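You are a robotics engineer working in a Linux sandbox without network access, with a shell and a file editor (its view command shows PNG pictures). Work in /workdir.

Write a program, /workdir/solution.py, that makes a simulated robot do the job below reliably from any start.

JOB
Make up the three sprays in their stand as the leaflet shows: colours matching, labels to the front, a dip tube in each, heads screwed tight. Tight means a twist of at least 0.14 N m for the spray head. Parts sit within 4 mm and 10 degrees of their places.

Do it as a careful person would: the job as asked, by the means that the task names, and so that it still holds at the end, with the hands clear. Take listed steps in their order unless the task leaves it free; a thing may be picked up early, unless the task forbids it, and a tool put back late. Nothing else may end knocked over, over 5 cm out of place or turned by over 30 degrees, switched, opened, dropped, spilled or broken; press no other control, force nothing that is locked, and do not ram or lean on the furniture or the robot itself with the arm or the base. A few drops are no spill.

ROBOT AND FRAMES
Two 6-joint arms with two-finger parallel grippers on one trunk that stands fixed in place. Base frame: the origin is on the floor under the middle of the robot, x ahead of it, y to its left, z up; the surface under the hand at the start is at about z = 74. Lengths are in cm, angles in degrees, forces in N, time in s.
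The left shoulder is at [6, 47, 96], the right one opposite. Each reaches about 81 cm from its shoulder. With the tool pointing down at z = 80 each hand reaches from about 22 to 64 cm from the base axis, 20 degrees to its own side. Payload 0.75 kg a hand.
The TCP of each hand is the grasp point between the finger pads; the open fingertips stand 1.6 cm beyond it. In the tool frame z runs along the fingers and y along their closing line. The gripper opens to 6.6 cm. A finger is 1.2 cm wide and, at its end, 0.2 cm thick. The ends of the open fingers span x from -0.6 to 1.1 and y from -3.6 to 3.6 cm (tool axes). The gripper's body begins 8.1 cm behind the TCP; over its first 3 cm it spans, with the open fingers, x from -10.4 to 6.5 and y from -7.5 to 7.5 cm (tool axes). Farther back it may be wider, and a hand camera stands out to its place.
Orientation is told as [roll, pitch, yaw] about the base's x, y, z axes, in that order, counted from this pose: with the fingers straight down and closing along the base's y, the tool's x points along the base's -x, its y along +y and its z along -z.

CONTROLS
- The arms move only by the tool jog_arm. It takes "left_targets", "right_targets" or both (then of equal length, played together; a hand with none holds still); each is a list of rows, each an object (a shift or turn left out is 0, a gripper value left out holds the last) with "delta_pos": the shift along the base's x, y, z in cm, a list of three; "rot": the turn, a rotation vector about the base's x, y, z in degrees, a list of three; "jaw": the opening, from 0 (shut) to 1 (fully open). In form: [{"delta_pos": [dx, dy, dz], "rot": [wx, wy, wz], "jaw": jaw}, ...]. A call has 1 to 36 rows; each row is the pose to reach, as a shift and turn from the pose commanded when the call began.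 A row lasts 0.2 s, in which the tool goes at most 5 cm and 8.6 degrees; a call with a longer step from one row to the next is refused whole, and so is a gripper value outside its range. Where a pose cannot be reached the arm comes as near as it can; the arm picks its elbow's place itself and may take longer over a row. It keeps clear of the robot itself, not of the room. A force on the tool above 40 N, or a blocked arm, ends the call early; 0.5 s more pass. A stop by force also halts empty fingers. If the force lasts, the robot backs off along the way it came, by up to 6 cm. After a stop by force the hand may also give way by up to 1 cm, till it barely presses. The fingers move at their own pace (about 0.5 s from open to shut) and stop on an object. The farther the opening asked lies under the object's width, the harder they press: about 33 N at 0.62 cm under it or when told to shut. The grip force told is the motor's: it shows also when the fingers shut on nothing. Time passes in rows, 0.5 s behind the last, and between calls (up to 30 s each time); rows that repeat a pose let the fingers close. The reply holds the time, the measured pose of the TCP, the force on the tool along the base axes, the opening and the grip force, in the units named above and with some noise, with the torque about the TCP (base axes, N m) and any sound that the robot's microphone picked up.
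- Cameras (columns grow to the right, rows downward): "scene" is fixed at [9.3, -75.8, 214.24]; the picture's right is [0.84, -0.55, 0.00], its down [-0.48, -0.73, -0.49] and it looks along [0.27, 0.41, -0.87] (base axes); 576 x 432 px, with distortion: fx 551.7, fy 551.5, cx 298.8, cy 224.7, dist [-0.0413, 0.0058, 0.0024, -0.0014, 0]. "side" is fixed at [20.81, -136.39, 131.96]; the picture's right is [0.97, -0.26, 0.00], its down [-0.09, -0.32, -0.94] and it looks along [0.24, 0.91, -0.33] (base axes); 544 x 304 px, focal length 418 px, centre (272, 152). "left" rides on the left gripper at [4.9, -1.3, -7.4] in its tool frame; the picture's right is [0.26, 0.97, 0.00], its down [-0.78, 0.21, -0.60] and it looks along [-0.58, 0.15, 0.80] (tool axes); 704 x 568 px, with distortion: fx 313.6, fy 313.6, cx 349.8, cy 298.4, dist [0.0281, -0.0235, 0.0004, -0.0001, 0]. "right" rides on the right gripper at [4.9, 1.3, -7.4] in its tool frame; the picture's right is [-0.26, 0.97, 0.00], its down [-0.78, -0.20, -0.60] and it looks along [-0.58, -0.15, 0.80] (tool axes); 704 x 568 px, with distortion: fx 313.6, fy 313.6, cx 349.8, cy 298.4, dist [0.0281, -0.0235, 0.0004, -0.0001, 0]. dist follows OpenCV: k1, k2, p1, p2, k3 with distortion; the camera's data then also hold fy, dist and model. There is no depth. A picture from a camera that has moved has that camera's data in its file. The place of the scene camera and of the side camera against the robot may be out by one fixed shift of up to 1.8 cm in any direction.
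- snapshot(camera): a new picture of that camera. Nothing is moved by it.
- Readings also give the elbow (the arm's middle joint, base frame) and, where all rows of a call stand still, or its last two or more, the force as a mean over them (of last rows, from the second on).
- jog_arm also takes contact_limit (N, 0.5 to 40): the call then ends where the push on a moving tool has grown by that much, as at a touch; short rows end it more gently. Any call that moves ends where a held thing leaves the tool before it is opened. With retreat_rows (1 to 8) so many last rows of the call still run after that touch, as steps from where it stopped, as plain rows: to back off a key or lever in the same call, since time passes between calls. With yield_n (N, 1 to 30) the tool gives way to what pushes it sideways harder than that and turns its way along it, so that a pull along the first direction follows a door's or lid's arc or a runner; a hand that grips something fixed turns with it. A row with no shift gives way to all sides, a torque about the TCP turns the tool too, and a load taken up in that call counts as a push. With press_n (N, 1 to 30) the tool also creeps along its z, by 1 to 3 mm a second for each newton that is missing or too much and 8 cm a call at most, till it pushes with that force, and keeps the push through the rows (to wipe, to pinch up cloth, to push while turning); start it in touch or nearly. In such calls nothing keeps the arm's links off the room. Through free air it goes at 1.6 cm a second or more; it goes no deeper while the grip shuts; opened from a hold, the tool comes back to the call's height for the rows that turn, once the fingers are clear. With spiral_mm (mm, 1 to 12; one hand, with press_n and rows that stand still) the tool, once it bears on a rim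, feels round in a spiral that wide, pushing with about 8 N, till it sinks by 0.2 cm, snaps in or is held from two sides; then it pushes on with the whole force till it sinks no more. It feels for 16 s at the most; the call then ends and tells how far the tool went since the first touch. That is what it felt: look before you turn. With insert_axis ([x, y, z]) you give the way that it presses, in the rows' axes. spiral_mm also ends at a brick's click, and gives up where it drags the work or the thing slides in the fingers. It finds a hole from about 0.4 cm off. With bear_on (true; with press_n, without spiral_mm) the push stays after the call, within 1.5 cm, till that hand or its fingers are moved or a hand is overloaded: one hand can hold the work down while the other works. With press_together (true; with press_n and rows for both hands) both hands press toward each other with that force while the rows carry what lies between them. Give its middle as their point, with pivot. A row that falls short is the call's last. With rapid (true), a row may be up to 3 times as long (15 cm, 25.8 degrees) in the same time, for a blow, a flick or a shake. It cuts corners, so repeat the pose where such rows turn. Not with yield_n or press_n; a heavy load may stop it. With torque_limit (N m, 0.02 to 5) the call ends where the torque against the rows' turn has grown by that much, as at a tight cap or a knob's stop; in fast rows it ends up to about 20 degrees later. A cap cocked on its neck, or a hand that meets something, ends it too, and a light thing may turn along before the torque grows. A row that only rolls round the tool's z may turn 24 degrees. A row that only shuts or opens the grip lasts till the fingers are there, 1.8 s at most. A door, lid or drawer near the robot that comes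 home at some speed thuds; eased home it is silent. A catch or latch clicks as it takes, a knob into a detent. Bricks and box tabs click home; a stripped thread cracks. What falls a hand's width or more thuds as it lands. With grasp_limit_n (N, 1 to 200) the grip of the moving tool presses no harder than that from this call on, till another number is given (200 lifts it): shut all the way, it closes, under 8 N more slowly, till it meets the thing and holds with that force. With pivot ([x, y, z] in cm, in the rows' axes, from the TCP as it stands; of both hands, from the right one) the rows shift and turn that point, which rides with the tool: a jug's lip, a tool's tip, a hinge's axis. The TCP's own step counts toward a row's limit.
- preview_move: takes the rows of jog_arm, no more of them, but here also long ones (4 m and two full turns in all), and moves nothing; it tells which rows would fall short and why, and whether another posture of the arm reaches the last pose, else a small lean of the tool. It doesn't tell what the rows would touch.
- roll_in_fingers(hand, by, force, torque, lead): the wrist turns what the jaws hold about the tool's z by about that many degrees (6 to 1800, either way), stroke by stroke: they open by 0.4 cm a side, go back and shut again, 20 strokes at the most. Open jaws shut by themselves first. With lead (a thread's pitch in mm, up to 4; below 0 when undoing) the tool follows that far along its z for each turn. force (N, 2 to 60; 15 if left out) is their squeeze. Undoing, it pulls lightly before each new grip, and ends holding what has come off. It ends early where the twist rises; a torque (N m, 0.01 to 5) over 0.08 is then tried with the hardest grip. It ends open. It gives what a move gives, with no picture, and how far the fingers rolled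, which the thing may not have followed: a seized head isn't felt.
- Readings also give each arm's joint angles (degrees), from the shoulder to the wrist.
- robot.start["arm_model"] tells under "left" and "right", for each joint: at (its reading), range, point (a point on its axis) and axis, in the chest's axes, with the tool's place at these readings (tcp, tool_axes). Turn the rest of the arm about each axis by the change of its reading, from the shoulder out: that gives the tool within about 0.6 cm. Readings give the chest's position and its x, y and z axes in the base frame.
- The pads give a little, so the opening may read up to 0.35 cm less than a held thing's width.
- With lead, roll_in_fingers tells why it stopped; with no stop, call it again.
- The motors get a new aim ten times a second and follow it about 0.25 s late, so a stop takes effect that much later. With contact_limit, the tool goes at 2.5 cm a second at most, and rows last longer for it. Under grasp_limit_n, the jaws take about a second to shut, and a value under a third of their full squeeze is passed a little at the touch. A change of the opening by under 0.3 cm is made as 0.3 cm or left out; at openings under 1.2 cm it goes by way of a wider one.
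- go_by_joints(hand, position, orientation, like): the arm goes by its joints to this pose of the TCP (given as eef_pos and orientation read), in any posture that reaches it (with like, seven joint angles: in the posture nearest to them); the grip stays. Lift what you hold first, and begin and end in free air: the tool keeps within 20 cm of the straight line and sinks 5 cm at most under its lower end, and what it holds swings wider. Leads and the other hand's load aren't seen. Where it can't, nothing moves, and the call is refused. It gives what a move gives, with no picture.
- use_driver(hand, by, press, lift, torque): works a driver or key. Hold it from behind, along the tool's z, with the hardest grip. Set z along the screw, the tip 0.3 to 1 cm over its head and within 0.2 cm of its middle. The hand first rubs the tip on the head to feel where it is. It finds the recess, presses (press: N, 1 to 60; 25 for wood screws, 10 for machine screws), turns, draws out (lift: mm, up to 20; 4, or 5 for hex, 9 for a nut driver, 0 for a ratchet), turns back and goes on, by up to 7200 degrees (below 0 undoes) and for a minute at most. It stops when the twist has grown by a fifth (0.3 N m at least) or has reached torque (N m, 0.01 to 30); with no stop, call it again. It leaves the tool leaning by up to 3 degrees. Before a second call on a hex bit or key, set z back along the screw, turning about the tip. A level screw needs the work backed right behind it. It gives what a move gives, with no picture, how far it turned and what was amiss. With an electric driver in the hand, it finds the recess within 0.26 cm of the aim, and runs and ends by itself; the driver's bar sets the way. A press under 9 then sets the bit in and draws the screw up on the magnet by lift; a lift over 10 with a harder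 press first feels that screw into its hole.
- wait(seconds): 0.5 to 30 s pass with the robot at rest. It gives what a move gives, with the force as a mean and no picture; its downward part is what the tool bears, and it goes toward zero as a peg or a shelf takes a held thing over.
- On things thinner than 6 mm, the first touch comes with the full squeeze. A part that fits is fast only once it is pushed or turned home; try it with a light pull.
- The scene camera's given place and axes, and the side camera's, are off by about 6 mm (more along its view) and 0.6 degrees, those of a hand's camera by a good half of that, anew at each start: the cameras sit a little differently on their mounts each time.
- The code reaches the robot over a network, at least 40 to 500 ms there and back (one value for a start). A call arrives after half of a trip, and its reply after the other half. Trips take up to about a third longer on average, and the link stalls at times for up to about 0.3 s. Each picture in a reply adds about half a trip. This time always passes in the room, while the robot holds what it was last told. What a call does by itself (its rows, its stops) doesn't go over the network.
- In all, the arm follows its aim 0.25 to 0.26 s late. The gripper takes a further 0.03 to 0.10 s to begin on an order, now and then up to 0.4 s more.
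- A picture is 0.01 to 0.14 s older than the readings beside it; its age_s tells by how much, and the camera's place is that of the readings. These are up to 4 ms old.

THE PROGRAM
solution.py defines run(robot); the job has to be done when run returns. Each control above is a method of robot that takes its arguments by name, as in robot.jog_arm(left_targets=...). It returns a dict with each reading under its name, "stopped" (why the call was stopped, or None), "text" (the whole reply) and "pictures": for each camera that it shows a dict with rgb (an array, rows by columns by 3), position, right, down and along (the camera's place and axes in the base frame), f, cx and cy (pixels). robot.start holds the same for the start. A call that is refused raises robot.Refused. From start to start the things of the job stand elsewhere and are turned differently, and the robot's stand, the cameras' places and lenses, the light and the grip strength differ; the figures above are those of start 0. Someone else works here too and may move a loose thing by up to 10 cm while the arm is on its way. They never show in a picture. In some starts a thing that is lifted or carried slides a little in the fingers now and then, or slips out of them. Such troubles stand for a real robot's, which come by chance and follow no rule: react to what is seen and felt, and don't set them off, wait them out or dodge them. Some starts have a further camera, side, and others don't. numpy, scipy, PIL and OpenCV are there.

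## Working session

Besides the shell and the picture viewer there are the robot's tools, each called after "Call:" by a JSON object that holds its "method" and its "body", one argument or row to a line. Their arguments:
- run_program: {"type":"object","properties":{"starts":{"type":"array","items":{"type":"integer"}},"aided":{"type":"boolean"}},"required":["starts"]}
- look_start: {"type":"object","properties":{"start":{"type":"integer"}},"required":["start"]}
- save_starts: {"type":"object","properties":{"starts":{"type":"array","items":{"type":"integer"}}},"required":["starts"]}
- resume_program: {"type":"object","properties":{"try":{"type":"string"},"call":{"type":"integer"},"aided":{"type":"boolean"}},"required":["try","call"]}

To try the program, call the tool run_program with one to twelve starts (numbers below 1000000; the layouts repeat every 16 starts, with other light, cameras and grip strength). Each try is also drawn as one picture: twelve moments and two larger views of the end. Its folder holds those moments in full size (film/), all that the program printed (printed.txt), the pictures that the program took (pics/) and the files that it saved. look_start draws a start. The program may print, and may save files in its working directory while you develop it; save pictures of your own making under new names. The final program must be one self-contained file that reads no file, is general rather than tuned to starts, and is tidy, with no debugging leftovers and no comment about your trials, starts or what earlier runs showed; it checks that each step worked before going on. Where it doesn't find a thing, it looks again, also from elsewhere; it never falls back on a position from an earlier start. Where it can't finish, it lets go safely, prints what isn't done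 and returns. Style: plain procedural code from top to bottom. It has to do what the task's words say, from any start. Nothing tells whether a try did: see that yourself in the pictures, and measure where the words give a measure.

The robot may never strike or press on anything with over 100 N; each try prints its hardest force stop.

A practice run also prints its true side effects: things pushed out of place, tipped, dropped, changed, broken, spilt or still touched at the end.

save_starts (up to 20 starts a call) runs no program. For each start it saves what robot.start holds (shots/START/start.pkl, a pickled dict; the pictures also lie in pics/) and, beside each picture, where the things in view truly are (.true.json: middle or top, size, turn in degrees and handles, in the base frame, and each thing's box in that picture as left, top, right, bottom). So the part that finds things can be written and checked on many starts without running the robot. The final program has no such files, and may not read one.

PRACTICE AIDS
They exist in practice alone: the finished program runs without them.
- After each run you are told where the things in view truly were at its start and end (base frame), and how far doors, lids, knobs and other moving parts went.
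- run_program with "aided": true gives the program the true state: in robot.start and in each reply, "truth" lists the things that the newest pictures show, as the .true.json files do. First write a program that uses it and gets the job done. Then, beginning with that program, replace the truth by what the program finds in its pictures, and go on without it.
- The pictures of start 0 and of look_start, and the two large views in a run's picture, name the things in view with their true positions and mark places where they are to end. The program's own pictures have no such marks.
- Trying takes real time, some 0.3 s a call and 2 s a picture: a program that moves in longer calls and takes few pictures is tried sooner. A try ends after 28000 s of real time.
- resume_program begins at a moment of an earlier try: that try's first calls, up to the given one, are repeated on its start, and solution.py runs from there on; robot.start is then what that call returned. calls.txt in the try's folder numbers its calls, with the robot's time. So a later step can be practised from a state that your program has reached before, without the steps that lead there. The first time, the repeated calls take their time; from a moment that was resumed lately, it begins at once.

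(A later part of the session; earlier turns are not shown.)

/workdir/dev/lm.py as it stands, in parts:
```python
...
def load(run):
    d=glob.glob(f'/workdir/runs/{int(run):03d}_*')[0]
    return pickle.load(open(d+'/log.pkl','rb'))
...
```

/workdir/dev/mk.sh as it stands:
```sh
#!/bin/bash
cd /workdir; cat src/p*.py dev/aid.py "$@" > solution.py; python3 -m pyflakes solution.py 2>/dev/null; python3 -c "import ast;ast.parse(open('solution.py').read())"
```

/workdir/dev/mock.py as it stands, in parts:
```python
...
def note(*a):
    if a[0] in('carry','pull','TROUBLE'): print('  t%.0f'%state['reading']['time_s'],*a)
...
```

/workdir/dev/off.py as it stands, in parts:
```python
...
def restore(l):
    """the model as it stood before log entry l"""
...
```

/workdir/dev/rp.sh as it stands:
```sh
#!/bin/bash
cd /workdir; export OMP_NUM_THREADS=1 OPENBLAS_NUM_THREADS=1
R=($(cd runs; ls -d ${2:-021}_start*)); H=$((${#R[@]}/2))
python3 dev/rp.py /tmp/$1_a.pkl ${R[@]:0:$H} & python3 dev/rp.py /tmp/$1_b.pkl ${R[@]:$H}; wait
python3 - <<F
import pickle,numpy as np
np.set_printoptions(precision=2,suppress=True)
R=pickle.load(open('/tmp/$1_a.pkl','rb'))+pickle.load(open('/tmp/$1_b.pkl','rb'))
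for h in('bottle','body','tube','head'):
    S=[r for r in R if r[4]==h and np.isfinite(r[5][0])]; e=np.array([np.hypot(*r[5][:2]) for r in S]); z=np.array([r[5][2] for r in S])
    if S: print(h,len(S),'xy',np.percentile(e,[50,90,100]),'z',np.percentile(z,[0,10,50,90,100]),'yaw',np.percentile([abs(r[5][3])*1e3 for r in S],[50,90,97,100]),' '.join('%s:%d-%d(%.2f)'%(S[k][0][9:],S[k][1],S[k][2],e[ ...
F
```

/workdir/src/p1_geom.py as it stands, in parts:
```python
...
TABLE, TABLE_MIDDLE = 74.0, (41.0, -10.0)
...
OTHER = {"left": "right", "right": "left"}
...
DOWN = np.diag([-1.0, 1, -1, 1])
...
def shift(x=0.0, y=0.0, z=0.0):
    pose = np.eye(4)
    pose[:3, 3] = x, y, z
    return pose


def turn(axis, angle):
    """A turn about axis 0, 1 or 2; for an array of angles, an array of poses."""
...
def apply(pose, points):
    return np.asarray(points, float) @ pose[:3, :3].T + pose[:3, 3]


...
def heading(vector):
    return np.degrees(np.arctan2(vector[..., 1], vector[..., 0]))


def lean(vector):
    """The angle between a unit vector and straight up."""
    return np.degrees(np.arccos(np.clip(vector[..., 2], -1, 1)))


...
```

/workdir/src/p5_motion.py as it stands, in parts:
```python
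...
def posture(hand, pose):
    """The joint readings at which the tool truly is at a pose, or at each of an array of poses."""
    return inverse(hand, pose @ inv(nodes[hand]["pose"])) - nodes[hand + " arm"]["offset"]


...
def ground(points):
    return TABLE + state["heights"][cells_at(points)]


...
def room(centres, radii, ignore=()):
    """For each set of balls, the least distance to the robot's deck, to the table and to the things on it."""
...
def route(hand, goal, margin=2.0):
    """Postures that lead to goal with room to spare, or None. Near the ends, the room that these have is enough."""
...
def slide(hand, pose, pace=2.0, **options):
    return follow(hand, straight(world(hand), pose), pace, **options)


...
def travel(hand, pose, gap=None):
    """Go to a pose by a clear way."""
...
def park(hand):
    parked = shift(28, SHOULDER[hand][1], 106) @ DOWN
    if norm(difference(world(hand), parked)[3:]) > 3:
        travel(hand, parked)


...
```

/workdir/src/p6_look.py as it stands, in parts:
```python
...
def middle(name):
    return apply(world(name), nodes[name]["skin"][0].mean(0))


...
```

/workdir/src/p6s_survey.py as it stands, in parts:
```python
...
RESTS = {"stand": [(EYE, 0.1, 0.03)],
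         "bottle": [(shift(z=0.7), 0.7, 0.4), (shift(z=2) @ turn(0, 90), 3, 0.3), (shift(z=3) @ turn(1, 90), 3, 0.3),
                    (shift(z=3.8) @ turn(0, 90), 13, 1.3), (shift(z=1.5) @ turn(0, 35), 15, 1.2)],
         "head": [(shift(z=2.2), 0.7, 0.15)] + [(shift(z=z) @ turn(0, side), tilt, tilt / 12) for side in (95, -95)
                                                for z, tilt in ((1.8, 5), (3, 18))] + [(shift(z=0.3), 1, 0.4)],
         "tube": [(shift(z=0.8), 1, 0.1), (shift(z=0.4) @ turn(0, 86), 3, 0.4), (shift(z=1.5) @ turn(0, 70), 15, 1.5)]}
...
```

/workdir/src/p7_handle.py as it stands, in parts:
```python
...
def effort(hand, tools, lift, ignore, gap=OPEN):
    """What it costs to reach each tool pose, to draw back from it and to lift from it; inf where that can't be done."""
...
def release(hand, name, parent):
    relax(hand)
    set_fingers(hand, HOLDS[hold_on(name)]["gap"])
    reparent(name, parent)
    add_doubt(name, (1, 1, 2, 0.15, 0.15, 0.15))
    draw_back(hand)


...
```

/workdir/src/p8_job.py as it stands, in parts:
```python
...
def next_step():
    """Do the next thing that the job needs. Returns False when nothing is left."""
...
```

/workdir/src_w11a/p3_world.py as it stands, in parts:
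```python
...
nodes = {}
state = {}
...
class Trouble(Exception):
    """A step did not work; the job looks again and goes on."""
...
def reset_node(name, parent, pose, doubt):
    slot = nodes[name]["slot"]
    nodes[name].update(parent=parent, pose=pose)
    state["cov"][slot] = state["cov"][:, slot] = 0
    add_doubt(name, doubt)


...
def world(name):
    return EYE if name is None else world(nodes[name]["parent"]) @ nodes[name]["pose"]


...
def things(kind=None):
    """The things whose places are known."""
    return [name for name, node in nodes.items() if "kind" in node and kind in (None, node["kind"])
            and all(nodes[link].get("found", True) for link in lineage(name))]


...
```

View /workdir/m.png

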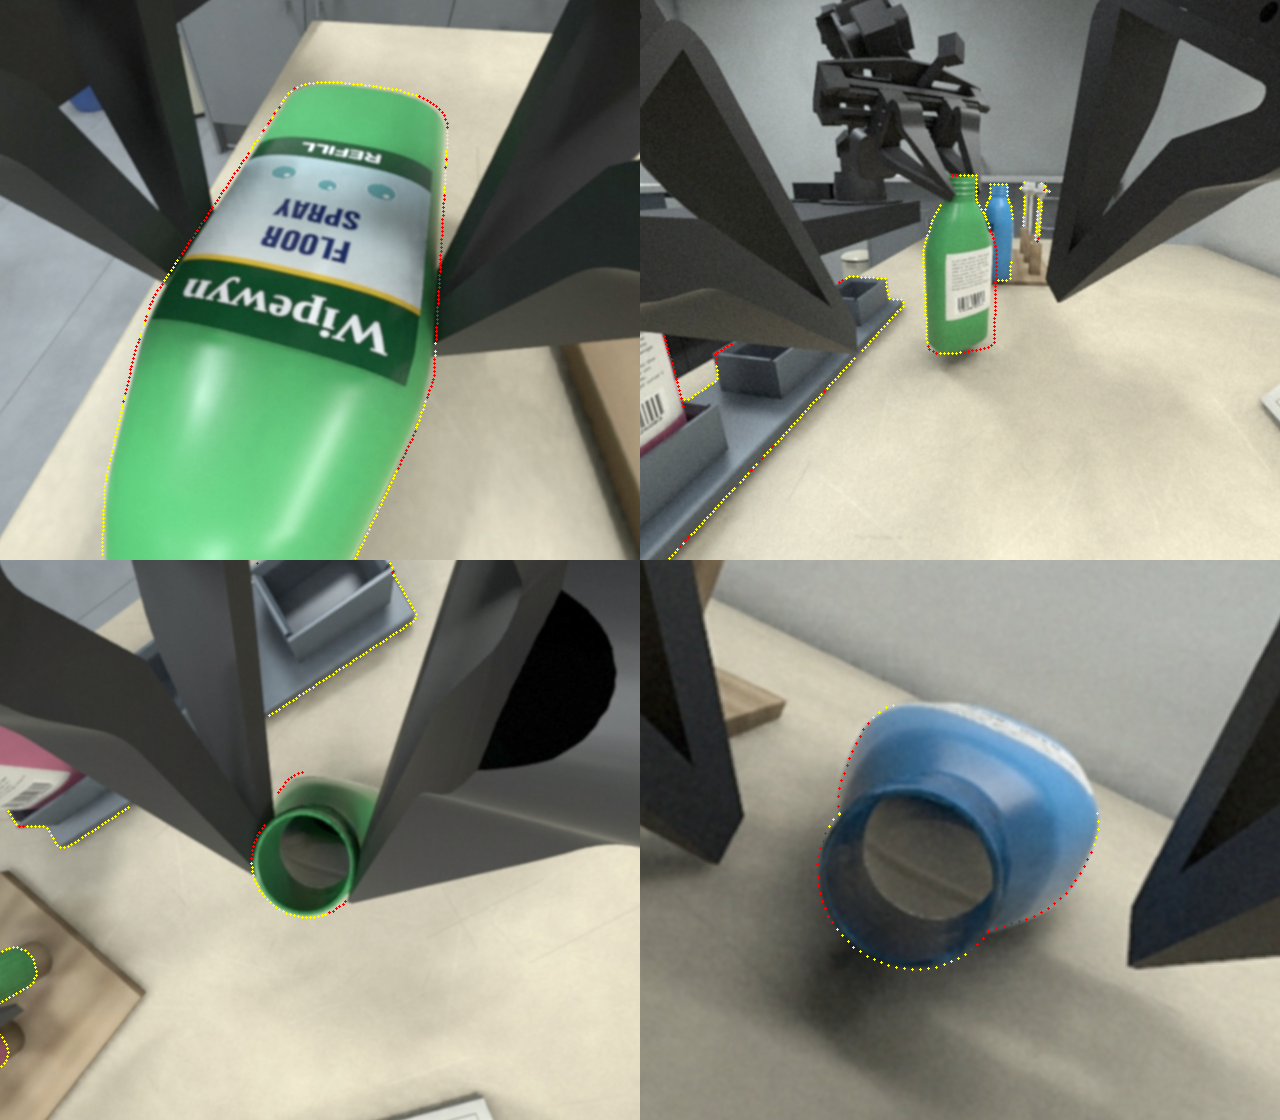

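```bash
cd /workdir && grep -H "STOP\|SOUND" runs/01[5-9]*/notes.txt runs/02*/notes.txt | grep -v "torque" | cut -c1-200 | head -40; time dev/rp.sh w11 '02[34]'
```

```text
runs/016_start45/notes.txt:c807 t1072 STOP stopped in row 22 (right hand): the arm was blocked; the commanded pose is now the measured one
runs/017_start48/notes.txt:c499 t661 STOP stopped in row 26 (right hand): the arm was blocked; the commanded pose is now the measured one
runs/017_start48/notes.txt:c584 t791 STOP stopped in row 26 (right hand): the arm was blocked; the commanded pose is now the measured one
runs/017_start48/notes.txt:c671 t925 STOP stopped in row 26 (right hand): the arm was blocked; the commanded pose is now the measured one
runs/017_start49/notes.txt:c504 t752 STOP stopped in row 14 (right hand): the arm was blocked; the commanded pose is now the measured one
runs/017_start49/notes.txt:c617 t932 STOP stopped in row 14 (right hand): the arm was blocked; the commanded pose is now the measured one
runs/017_start49/notes.txt:c670 t997 STOP stopped in row 13 (right hand): the arm was blocked; the commanded pose is now the measured one
runs/017_start49/notes.txt:c710 t1045 STOP stopped in row 12 (right hand): the arm was blocked; the commanded pose is now the measured one
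runs/017_start50/notes.txt:c450 t595 STOP stopped in row 26 (right hand): the arm was blocked; the commanded pose is now the measured one
runs/017_start50/notes.txt:c535 t726 STOP stopped in row 26 (right hand): the arm was blocked; the commanded pose is now the measured one
runs/017_start50/notes.txt:c619 t859 STOP stopped in row 26 (right hand): the arm was blocked; the commanded pose is now the measured one
runs/017_start51/notes.txt:c555 t826 STOP stopped in row 25 (right hand): the arm was blocked; the commanded pose is now the measured one
runs/017_start51/notes.txt:c569 t847 STOP stopped in row 13 (right hand): the arm was blocked; the commanded pose is now the measured one
runs/017_start51/notes.txt:c680 t1023 STOP stopped in row 26 (right hand): the arm was blocked; the commanded pose is now the measured one
runs/017_start51/notes.txt:c694 t1046 STOP stopped in row 11 (right hand): the arm was blocked; the commanded pose is now the measured one
runs/017_start51/notes.txt:c709 t1066 STOP stopped in row 13 (right hand): the arm was blocked; the commanded pose is now the measured one
runs/017_start51/notes.txt:c724 t1086 STOP stopped in row 13 (right hand): the arm was blocked; the commanded pose is now the measured one
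runs/017_start52/notes.txt:c474 t798 STOP stopped in row 24 (right hand): the arm was blocked; the commanded pose is now the measured one
runs/017_start52/notes.txt:c571 t963 STOP stopped in row 26 (right hand): the arm was blocked; the commanded pose is now the measured one
runs/017_start52/notes.txt:c655 t1113 STOP stopped in row 26 (left hand): the arm was blocked; the commanded pose is now the measured one
runs/017_start54/notes.txt:c674 t972 STOP stopped in row 26 (right hand): the arm was blocked; the commanded pose is now the measured one
runs/017_start54/notes.txt:c786 t1150 STOP stopped in row 25 (right hand): the arm was blocked; the commanded pose is now the measured one
runs/017_start55/notes.txt:c626 t817 STOP stopped in row 13 (right hand): the arm was blocked; the commanded pose is now the measured one
runs/017_start56/notes.txt:c340 t551 STOP stopped in row 1 (left hand): the held thing left the tool; the commanded pose is now the measured one
runs/017_start56/notes.txt:c517 t846 STOP stopped in row 26 (right hand): the arm was blocked; the commanded pose is now the measured one
runs/017_start57/notes.txt:c857 t1147 STOP stopped in row 26 (right hand): the arm was blocked; the commanded pose is now the measured one
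runs/017_start57/notes.txt:c967 t1309 STOP stopped in row 26 (right hand): the arm was blocked; the commanded pose is now the measured one
runs/017_start58/notes.txt:c628 t808 STOP stopped in row 26 (right hand): the arm was blocked; the commanded pose is now the measured one
runs/017_start58/notes.txt:c723 t948 STOP stopped in row 26 (right hand): the arm was blocked; the commanded pose is now the measured one
runs/017_start58/notes.txt:c867 t1156 STOP stopped in row 26 (right hand): the arm was blocked; the commanded pose is now the measured one
runs/020_start55/notes.txt:c485 t674 STOP stopped in row 1 (right hand): the arm was blocked; the commanded pose is now the measured one
runs/020_start55/notes.txt:c564 t751 STOP stopped in row 13 (right hand): the arm was blocked; the commanded pose is now the measured one
runs/020_start55/notes.txt:c596 t785 STOP stopped in row 15 (right hand): the arm was blocked; the commanded pose is now the measured one
runs/021_start63/notes.txt:c532 t761 SOUND heard: crack
runs/021_start67/notes.txt:c186 t318 STOP stopped in row 9 (left hand): the held thing left the tool; the commanded pose is now the measured one
runs/021_start69/notes.txt:c348 t492 SOUND heard: crack
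runs/021_start70/notes.txt:c342 t581 STOP stopped in row 3 (left hand): the held thing left the tool; the commanded pose is now the measured one
runs/021_start85/notes.txt:c211 t292 STOP stopped in row 2 (left hand): the force on the tool passed its limit at 43 N (the readings are from after the stop); the commanded pose is now the mea
runs/021_start89/notes.txt:c710 t1120 STOP stopped in row 9 (left hand): the held thing left the tool; the commanded pose is now the measured one
runs/021_start89/notes.txt:c710 t1120 SOUND heard: thud, thud, thud
bottle 111 xy [0.12 0.22 0.52] z [-0.34 -0.19 -0.06  0.02  0.09] yaw [ 0.88  2.38  4.47 22.04] 121:94-97(0.52) 134:13-18(0.44) 120:17-20(0.31) 115:84-89(0.29) 132:29-34(0.29) 120:27-32(0.25)
body 6 xy [0.3  0.34 0.34] z [-0.16 -0.15 -0.04  0.06  0.09] yaw [0.47 0.86 1.04 1.11] 131:46-49(0.34) 133:60-65(0.33) 117:52-55(0.31) 115:43-46(0.28) 121:33-36(0.27) 122:12-15(0.16)
tube 114 xy [0.08 0.16 0.3 ] z [-0.24 -0.11 -0.01  0.09  0.16] yaw [28.3  78.22 88.04 89.6 ] 117:95-98(0.30) 133:166-169(0.27) 117:152-155(0.23) 134:102-105(0.19) 126:95-98(0.18) 115:140-143(0.18)
head 70 xy [0.07 0.15 0.23] z [-0.06  0.01  0.04  0.1   0.2 ] yaw [0.92 2.86 3.19 7.29] 130:146-153(0.23) 123:120-125(0.21) 117:171-176(0.21) 130:108-113(0.19) 131:165-170(0.18) 119:127-132(0.15)
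real	7m31.357s
user	14m32.152s
sys	0m2.095s
```

```bash
cd /workdir && cat dev/ml.py; grep -H "left the tool\|did not come up\|slipped" runs/*/notes.txt | grep -v "raise\|Trouble:" | cut -c1-170
```

```text
"""python3 dev/ml.py kind seed count : a thing lying at a random place, mock"""
import sys; A=sys.argv[:]; sys.argv[0]='x'
exec(open('/workdir/dev/mock.py').read())
kind=A[1]; rng=np.random.default_rng(int(A[2])); LG=[]
def note(*a):
    if a[0]=='carry': LG.append('%s %s>%s %s'%(a[2][0],a[3],a[5] or np.round(a[6]),a[7]))
runs=['022_start%d'%k for k in (99,101,106,108,96,104)]
S=[]
for r in runs:
    L=loadrun(r)
    for l in L:
        N=l['model']['nodes']
        if kind=='bottle' and sum(d.get('kind')=='bottle' and d['parent']=='stand' for d in N.values())==3: break
        if kind!='bottle' and l['tag'].startswith('aim<grasp') and sum(d.get('kind')=='tube' and str(d['parent']).endswith('bottle') for d in N.values())==3: break
    S.append(l)
bad=0
for k in range(int(A[3])):
    restore(S[k%len(S)]); state['looks']=0
    n=things(kind)[rng.integers(3)]
    if kind=='head': n=open_moves()[0][0]
    while True:
        pose=shift(rng.uniform(24,56),rng.uniform(-50,35) if kind!='head' else rng.uniform(-55,10),TABLE)@turn(2,rng.uniform(0,360))@shift(0,7 if kind!='head' else 3)@RESTS[kind][1][0]@turn(2,180*rng.integers(2)*(kind!='tube'))
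        B=nodes[n]['balls']; P_=apply(pose,B[:,:3])
        if room(P_,B[:,3],[n,TABLE])>0 and P_[:,0].min()>19 and ground(P_).max()<75: break
    pose=shift(z=ground(P_).max()-TABLE)@pose
    reset_node(n,None,pose,np.zeros(6)); LG.clear(); c=middle(n); t0=time.time(); res='ok'
    try:
        for i in range(30):
            next_step()
            if (head_is_set(n) if kind=='head' else all(nodes[t]['parent'] for t in things(kind))): break
        else: res='LOOP'
    except Trouble as e: res='TROUBLE %s'%e
    bad+=res!='ok'
    print(k,np.round(c[:2]),'dir %.0f room %.1f'%(heading(pose[:3,2]),room(P_,B[:,3],[n,TABLE])),res,'%.0fs'%(time.time()-t0),' | '.join(LG),flush=True)
print('bad',bad)
runs/017_start56/notes.txt:c340 t551 STOP stopped in row 1 (left hand): the held thing left the tool; the commanded pose is now the measured one
runs/021_start67/notes.txt:c186 t318 STOP stopped in row 9 (left hand): the held thing left the tool; the commanded pose is now the measured one
runs/021_start70/notes.txt:c342 t581 STOP stopped in row 3 (left hand): the held thing left the tool; the commanded pose is now the measured one
runs/021_start85/notes.txt:c215 t296 TROUBLE the blue bottle slipped from the fingers
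runs/021_start89/notes.txt:c710 t1120 STOP stopped in row 9 (left hand): the held thing left the tool; the commanded pose is now the measured one
runs/022_start100/notes.txt:c473 t901 STOP stopped in row 7 (right hand): the held thing left the tool; the commanded pose is now the measured one
runs/022_start102/notes.txt:c328 t505 STOP stopped in row 20 (left hand): the held thing left the tool; the commanded pose is now the measured one
runs/022_start102/notes.txt:c425 t642 STOP stopped in row 18 (left hand): the held thing left the tool; the commanded pose is now the measured one
runs/022_start105/notes.txt:c54 t112 STOP stopped in row 4 (right hand): the held thing left the tool; the commanded pose is now the measured one
runs/022_start105/notes.txt:c54 t114 TROUBLE the blue bottle did not come up with the hand
runs/022_start105/notes.txt:c497 t726 STOP stopped in row 6 (right hand): the held thing left the tool; the commanded pose is now the measured one
runs/022_start107/notes.txt:c446 t672 STOP stopped in row 12 (right hand): the held thing left the tool; the commanded pose is now the measured one
runs/022_start107/notes.txt:c705 t1069 STOP stopped in row 8 (right hand): the held thing left the tool; the commanded pose is now the measured one
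runs/022_start111/notes.txt:c414 t595 STOP stopped in row 5 (right hand): the held thing left the tool; the commanded pose is now the measured one
runs/023_start115/notes.txt:c236 t332 STOP stopped in row 4 (right hand): the held thing left the tool; the commanded pose is now the measured one
runs/023_start115/notes.txt:c236 t334 TROUBLE the green bottle did not come up with the hand
```

```bash
cd /workdir && export OMP_NUM_THREADS=1 OPENBLAS_NUM_THREADS=1; (timeout 550 python3 dev/ml.py head 1 24 > /tmp/mh.txt 2>&1 & timeout 550 python3 dev/ml.py tube 1 24 > /tmp/mt.txt 2>&1; wait); cut -c1-260 /tmp/mh.txt /tmp/mt.txt
```

```text
0 [ 41. -53.] dir -179 room 6.5 ok 5s r head>green bottle cost 0.1 tilt 0 | r collar>[ 34. -47.] cost 39.9 tilt 90 | r collar>pink bottle cost 34.0 tilt -60 | r head>pink bottle cost 0.1 tilt 0
1 [ 39. -46.] dir 55 room 14.3 ok 7s r head>green bottle cost 0.0 tilt 0 | r head>blue bottle cost 5.4 tilt 8 | r collar>pink bottle cost 22.5 tilt -60
2 [55.  8.] dir 171 room 11.5 LOOP 16s l collar>[57.  8.] cost 37.0 tilt -60 | r head>green bottle cost 0.1 tilt 0 | r head>blue bottle cost 3.1 tilt 0 | l collar>[57.  8.] cost 76.9 tilt -60 | l collar>[57.  8.] cost 116.9 tilt -60 | l collar>[57.  8.] cost 1
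3 [44.  4.] dir -76 room 6.5 ok 1s r collar>pink bottle cost 24.2 tilt -60
4 [ 52. -16.] dir 4 room 2.5 TROUBLE no hand can bring the pink head to its place 11s r head>green bottle cost 0.0 tilt 0 | r head>green bottle cost 0.0 tilt 0 | r head>blue bottle cost 0.0 tilt 0 | r head>blue bottle cost 0.0 tilt 0 | l collar>pink bottle cos
5 [ 40. -22.] dir -179 room 1.0 ok 2s r collar>pink bottle cost 35.3 tilt -60 | r head>pink bottle cost 0.1 tilt 0
6 [ 50. -11.] dir -167 room 8.1 ok 1s r collar>pink bottle cost 23.1 tilt 60
7 [52.  3.] dir 80 room 8.8 TROUBLE no hand can bring the pink head to its place 6s r head>green bottle cost 0.0 tilt 0 | r head>blue bottle cost 5.4 tilt 8 | l collar>pink bottle cost inf tilt 0
8 [ 24. -13.] dir 169 room 1.7 ok 8s r head>green bottle cost 0.1 tilt 0 | r head>blue bottle cost 3.1 tilt 0 | r collar>pink bottle cost 69.9 tilt 105 | r head>pink bottle cost 0.1 tilt 0
9 [ 32. -41.] dir 140 room 0.9 ok 1s r collar>pink bottle cost 25.9 tilt 60
10 [ 55. -45.] dir 84 room 6.0 ok 2s r collar>pink bottle cost 34.2 tilt 60 | r head>pink bottle cost 0.0 tilt 0
11 [ 38. -17.] dir -81 room 0.0 ok 8s r head>green bottle cost 0.0 tilt 0 | r head>blue bottle cost 0.4 tilt 0 | r collar>pink bottle cost 104.5 tilt 60 | r head>pink bottle cost 0.1 tilt 0
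12 [53. -2.] dir -131 room 10.6 ok 1s r collar>pink bottle cost 23.2 tilt 60
13 [ 35. -34.] dir 159 room 2.1 ok 2s r collar>pink bottle cost 35.5 tilt -60 | r head>pink bottle cost 0.0 tilt 0
14 [ 37. -55.] dir 4 room 6.5 ok 1s r collar>pink bottle cost 36.1 tilt -60 | r head>pink bottle cost 0.1 tilt 0
15 [ 47. -12.] dir 65 room 10.4 ok 2s r collar>[ 46. -14.] cost 39.3 tilt -90 | r collar>pink bottle cost 22.2 tilt -60
16 [45. -2.] dir 33 room 3.2 TROUBLE no hand can bring the pink head to its place 12s r head>green bottle cost 0.0 tilt 0 | r head>green bottle cost 0.0 tilt 0 | r head>blue bottle cost 0.0 tilt 0 | r head>blue bottle cost 0.0 tilt 0 | l collar>pink bottle cos
17 [ 26. -38.] dir -175 room 3.7 ok 8s r head>green bottle cost 0.0 tilt 0 | r head>blue bottle cost 0.4 tilt 0 | r collar>[ 34. -31.] cost 43.6 tilt 105 | r collar>pink bottle cost 33.8 tilt -60 | r head>pink bottle cost 0.0 tilt 0
18 [ 28. -30.] dir 62 room 0.7 LOOP 24s r head>green bottle cost 0.1 tilt 0 | r head>green bottle cost 0.1 tilt 0 | r head>blue bottle cost 3.9 tilt 0 | l head>blue bottle cost 0.7 tilt 0
19 [ 28. -42.] dir 12 room 5.6 ok 2s r collar>pink bottle cost 33.6 tilt -60 | r head>pink bottle cost 0.0 tilt 0
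20 [ 34. -18.] dir -100 room 4.9 ok 3s r head>green bottle cost 0.1 tilt 0 | r collar>pink bottle cost 34.5 tilt -60 | r head>pink bottle cost 0.1 tilt 0
21 [49. -5.] dir 125 room 10.1 ok 3s l collar>pink bottle cost 38.4 tilt 60 | r head>pink bottle cost 0.3 tilt 0
22 [ 49. -36.] dir -173 room 6.0 ok 3s r head>green bottle cost 0.0 tilt 0 | r collar>[ 58. -46.] cost 39.1 tilt 90 | r collar>pink bottle cost 34.1 tilt -60 | r head>pink bottle cost 0.0 tilt 0
23 [29.  8.] dir 55 room 0.8 LOOP 23s r head>green bottle cost 0.0 tilt 0 | r head>blue bottle cost 0.4 tilt 0 | l collar>[30. 21.] cost 90.1 tilt -60 | l collar>[30. 21.] cost 76.9 tilt -60 | l collar>[30. 21.] cost 116.7 tilt -60 | l collar>[30. 21.] cost 15
bad 6
0 [ 53. -42.] dir -108 room 0.4 ok 3s r tube>pink bottle cost 0.0 tilt 0 | r tube>green bottle cost 1.8 tilt -15 | r tube>blue bottle cost 91.4 tilt 60
1 [40. 24.] dir 57 room 9.1 ok 2s r tube>green bottle cost 1.7 tilt -15 | l tube>blue bottle cost 15.4 tilt 30
2 [24. 18.] dir 104 room 3.5 ok 2s r tube>pink bottle cost 1.1 tilt -15 | r tube>green bottle cost 1.6 tilt -15 | l tube>blue bottle cost 29.0 tilt -60
3 [ 51. -20.] dir 73 room 6.0 ok 2s r tube>green bottle cost 1.2 tilt -15 | r tube>blue bottle cost 27.9 tilt -60
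4 [ 41. -32.] dir 4 room 3.4 ok 3s r tube>pink bottle cost 0.0 tilt 0 | r tube>green bottle cost 0.6 tilt 8 | r tube>blue bottle cost 82.4 tilt -60
5 [54. 16.] dir 105 room 16.7 ok 2s r tube>pink bottle cost 0.6 tilt 8 | r tube>green bottle cost 1.2 tilt -15 | l tube>blue bottle cost 15.5 tilt 30
6 [29. 37.] dir 96 room 8.5 ok 2s r tube>green bottle cost 1.8 tilt -15 | l tube>blue bottle cost 19.7 tilt 45
7 [41. 19.] dir 131 room 11.1 ok 2s r tube>green bottle cost 1.7 tilt -15 | l tube>blue bottle cost 20.5 tilt 45
8 [26. -1.] dir 75 room 0.6 ok 2s r tube>green bottle cost 1.6 tilt -15 | l tube>blue bottle cost 84.1 tilt 30
9 [42. 26.] dir 123 room 17.7 ok 1s l tube>blue bottle cost 14.7 tilt 30
10 [51. -2.] dir 94 room 7.1 ok 1s l tube>blue bottle cost 15.8 tilt 30
11 [25. 22.] dir 156 room 3.7 ok 1s l tube>blue bottle cost 107.1 tilt 90
12 [34. 17.] dir -21 room 5.4 ok 1s l tube>blue bottle cost 22.0 tilt -45
13 [48. 20.] dir -134 room 14.9 ok 2s r tube>green bottle cost 1.7 tilt -15 | l tube>blue bottle cost 15.4 tilt 30
14 [ 29. -47.] dir 142 room 8.2 ok 2s r tube>pink bottle cost 1.1 tilt -15 | r tube>green bottle cost 1.6 tilt -15 | r tube>blue bottle cost 38.3 tilt 75
15 [ 55. -27.] dir -13 room 6.2 ok 2s r tube>green bottle cost 1.2 tilt -15 | r tube>blue bottle cost 38.0 tilt 75
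16 [53. 29.] dir -36 room 25.1 ok 2s r tube>green bottle cost 0.6 tilt 8 | l tube>blue bottle cost 36.6 tilt -75
17 [ 50. -10.] dir 122 room 0.4 ok 2s r tube>green bottle cost 1.2 tilt -15 | l tube>blue bottle cost 22.8 tilt -45
18 [42. 26.] dir -152 room 18.8 ok 2s r tube>green bottle cost 1.8 tilt -15 | l tube>blue bottle cost 13.8 tilt 30
19 [ 41. -30.] dir -173 room 1.3 ok 1s r tube>blue bottle cost 17.1 tilt 30
20 [ 47. -47.] dir -153 room 1.2 ok 1s r tube>blue bottle cost 14.5 tilt 30
21 [ 41. -49.] dir 4 room 1.3 ok 1s r tube>blue bottle cost 19.0 tilt -45
22 [30.  7.] dir 47 room 2.0 ok 2s r tube>green bottle cost 0.6 tilt 8 | l tube>blue bottle cost 15.4 tilt 30
23 [48. 21.] dir 33 room 10.6 ok 2s r tube>pink bottle cost 0.6 tilt 8 | r tube>green bottle cost 1.2 tilt -15 | l tube>blue bottle cost 20.0 tilt -45
bad 0
```

```bash
cd /workdir && cat > dev/stage.py <<'EOF'


# ---- practice only: lay a tube or head on the table so that the recovery gets exercised
STAGED=[]; GIVEN=set(); SINCE=[0]
_place=place
def stage(hand,name):
    rng=np.random.default_rng(int(state['reading']['time_s']*100)); B=nodes[name]['balls']; tube=nodes[name]['kind']=='tube'
    goal=middle('stand'); here=middle(name)
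    for k in range(4000):
        spot=here+rng.uniform(0,1.1)*(goal-here)+rng.normal(size=3)*7
        if not 28<spot[0]<54: continue
        R=turn(2,rng.uniform(0,360))@(turn(1,rng.choice([-1,1])*rng.uniform(55,75)) if tube else turn(0,rng.choice([-1,1])*rng.uniform(33,45)))@DOWN@nodes[name]['pose']
        Q=apply(R,B[:,:3]); pose=shift(spot[0]-Q[:,0].mean(),spot[1]-Q[:,1].mean(),TABLE-(Q[:,2]-B[:,3]).min())@R
        pose=shift(z=ground(apply(pose,B[:,:3])).max()-TABLE+.5)@pose; Q=apply(pose,B[:,:3]); tool=pose@inv(nodes[name]['pose'])
        if ground(Q).max()>TABLE or room(Q,B[:,3],[name,TABLE])<2 or not effort(hand,tool[None],4,[name])[0]<4: continue
        if not route(hand,posture(hand,shift(z=4)@tool)): continue
        park(OTHER[hand]); travel(hand,shift(z=4)@tool); slide(hand,tool,1,touch=True); release(hand,name,None)
        nodes[name]['found']=False; SINCE[0]=0
        raise Trouble('STAGED %s at %s'%(name,spot[:2]))
def place(hand,name,parent,pose):
    kind=nodes[name]['kind']
    if kind in('tube','head') and name not in STAGED and sum(nodes[n].get('kind')==kind for n in STAGED)<(1 if kind=='tube' else 2) and not any(kind in n for n in GIVEN):
        STAGED.append(name); stage(hand,name)
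    return _place(hand,name,parent,pose)
_survey=survey
def survey():
    SINCE[0]+=1
    if STAGED and SINCE[0]>5:
        for n in STAGED:
            if n not in GIVEN and not nodes[n]['parent']: note('TROUBLE','GIVEN UP',n); GIVEN.add(n); del nodes[n]['kind']; SINCE[0]=0
    _survey()
    for n in STAGED:
        if n in things() and not nodes[n]['parent']: note('placed',n,'surveyed',middle(n),'lean %.0f'%lean(world(n)[:3,2]))
_moves=open_moves
def open_moves(): return [m for m in _moves() if m[0] not in GIVEN]
EOF
cat > /tmp/ms.py <<'EOF'
import sys; sys.argv[0]='x'
exec(open('/workdir/dev/mock.py').read())
exec(open('/workdir/dev/stage.py').read())
restore(pickle.load(open('/workdir/dev/w_1.pkl','rb'))); state['looks']=0; state['setbacks']=0
for i in range(60):
    try:
        if not next_step(): break
    except Trouble as e:
        print(e)
        if 'STAGED' not in str(e): break
        n=STAGED[-1]; nodes[n]['found']=True; c=middle(n); reset_node(n,None,shift(c[0],c[1],TABLE)@turn(2,heading(world(n)[:3,2])+90)@shift(0,5)@RESTS[nodes[n]['kind']][1][0],np.zeros(6))
EOF
python3 /tmp/ms.py; dev/mk.sh dev/stage.py
```

```text
  t34 pull right 1 9 [51.2  -7.48] to [35.2  -7.48] yaw -96 cost 13.5 left 0.0 tilt 22
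  t56 pull right 1 4 [35.2  -7.48] to [ 30.96 -11.72] yaw -96 cost 4.5 left 0.0 tilt 0
  t77 carry pink bottle left bottle to None [44. -2.] cost 8.2 tilt -22
  t110 carry pink bottle right bottle to stand [11.2  0. ] cost 1.1 tilt -15
  t150 carry green bottle left bottle to stand [0. 0.] cost 3.1 tilt 22
  t188 carry blue bottle left bottle to stand [-11.2   0. ] cost 0.1 tilt 0
  t223 carry dip tube 3 left tube to blue bottle [0. 0.] cost 8.6 tilt -15
STAGED dip tube 3 at [49.94  2.79]
  t249 carry dip tube 1 left tube to blue bottle [0. 0.] cost 8.7 tilt -15
  t283 carry dip tube 1 right tube to pink bottle [0. 0.] cost 1.1 tilt -15
  t323 carry dip tube 2 left tube to blue bottle [0. 0.] cost 8.5 tilt -15
  t360 carry dip tube 2 right tube to green bottle [0. 0.] cost 1.1 tilt -15
  t399 carry dip tube 3 left tube to blue bottle [0. 0.] cost 15.4 tilt 30
  t449 carry pink head right head to pink bottle [0. 0.] cost 0.5 tilt 0
STAGED pink head at [ 43.82 -12.72]
  t472 carry pink head right collar to pink bottle [0. 0.] cost 22.9 tilt -60
  t584 carry green head right head to green bottle [0. 0.] cost 0.0 tilt 0
STAGED green head at [ 43.31 -21.64]
  t603 carry green head right collar to green bottle [0. 0.] cost 35.4 tilt -60
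  t638 carry green head right head to green bottle [0. 0.] cost 0.0 tilt 0
  t754 carry blue head right head to blue bottle [0. 0.] cost 0.2 tilt 0
```

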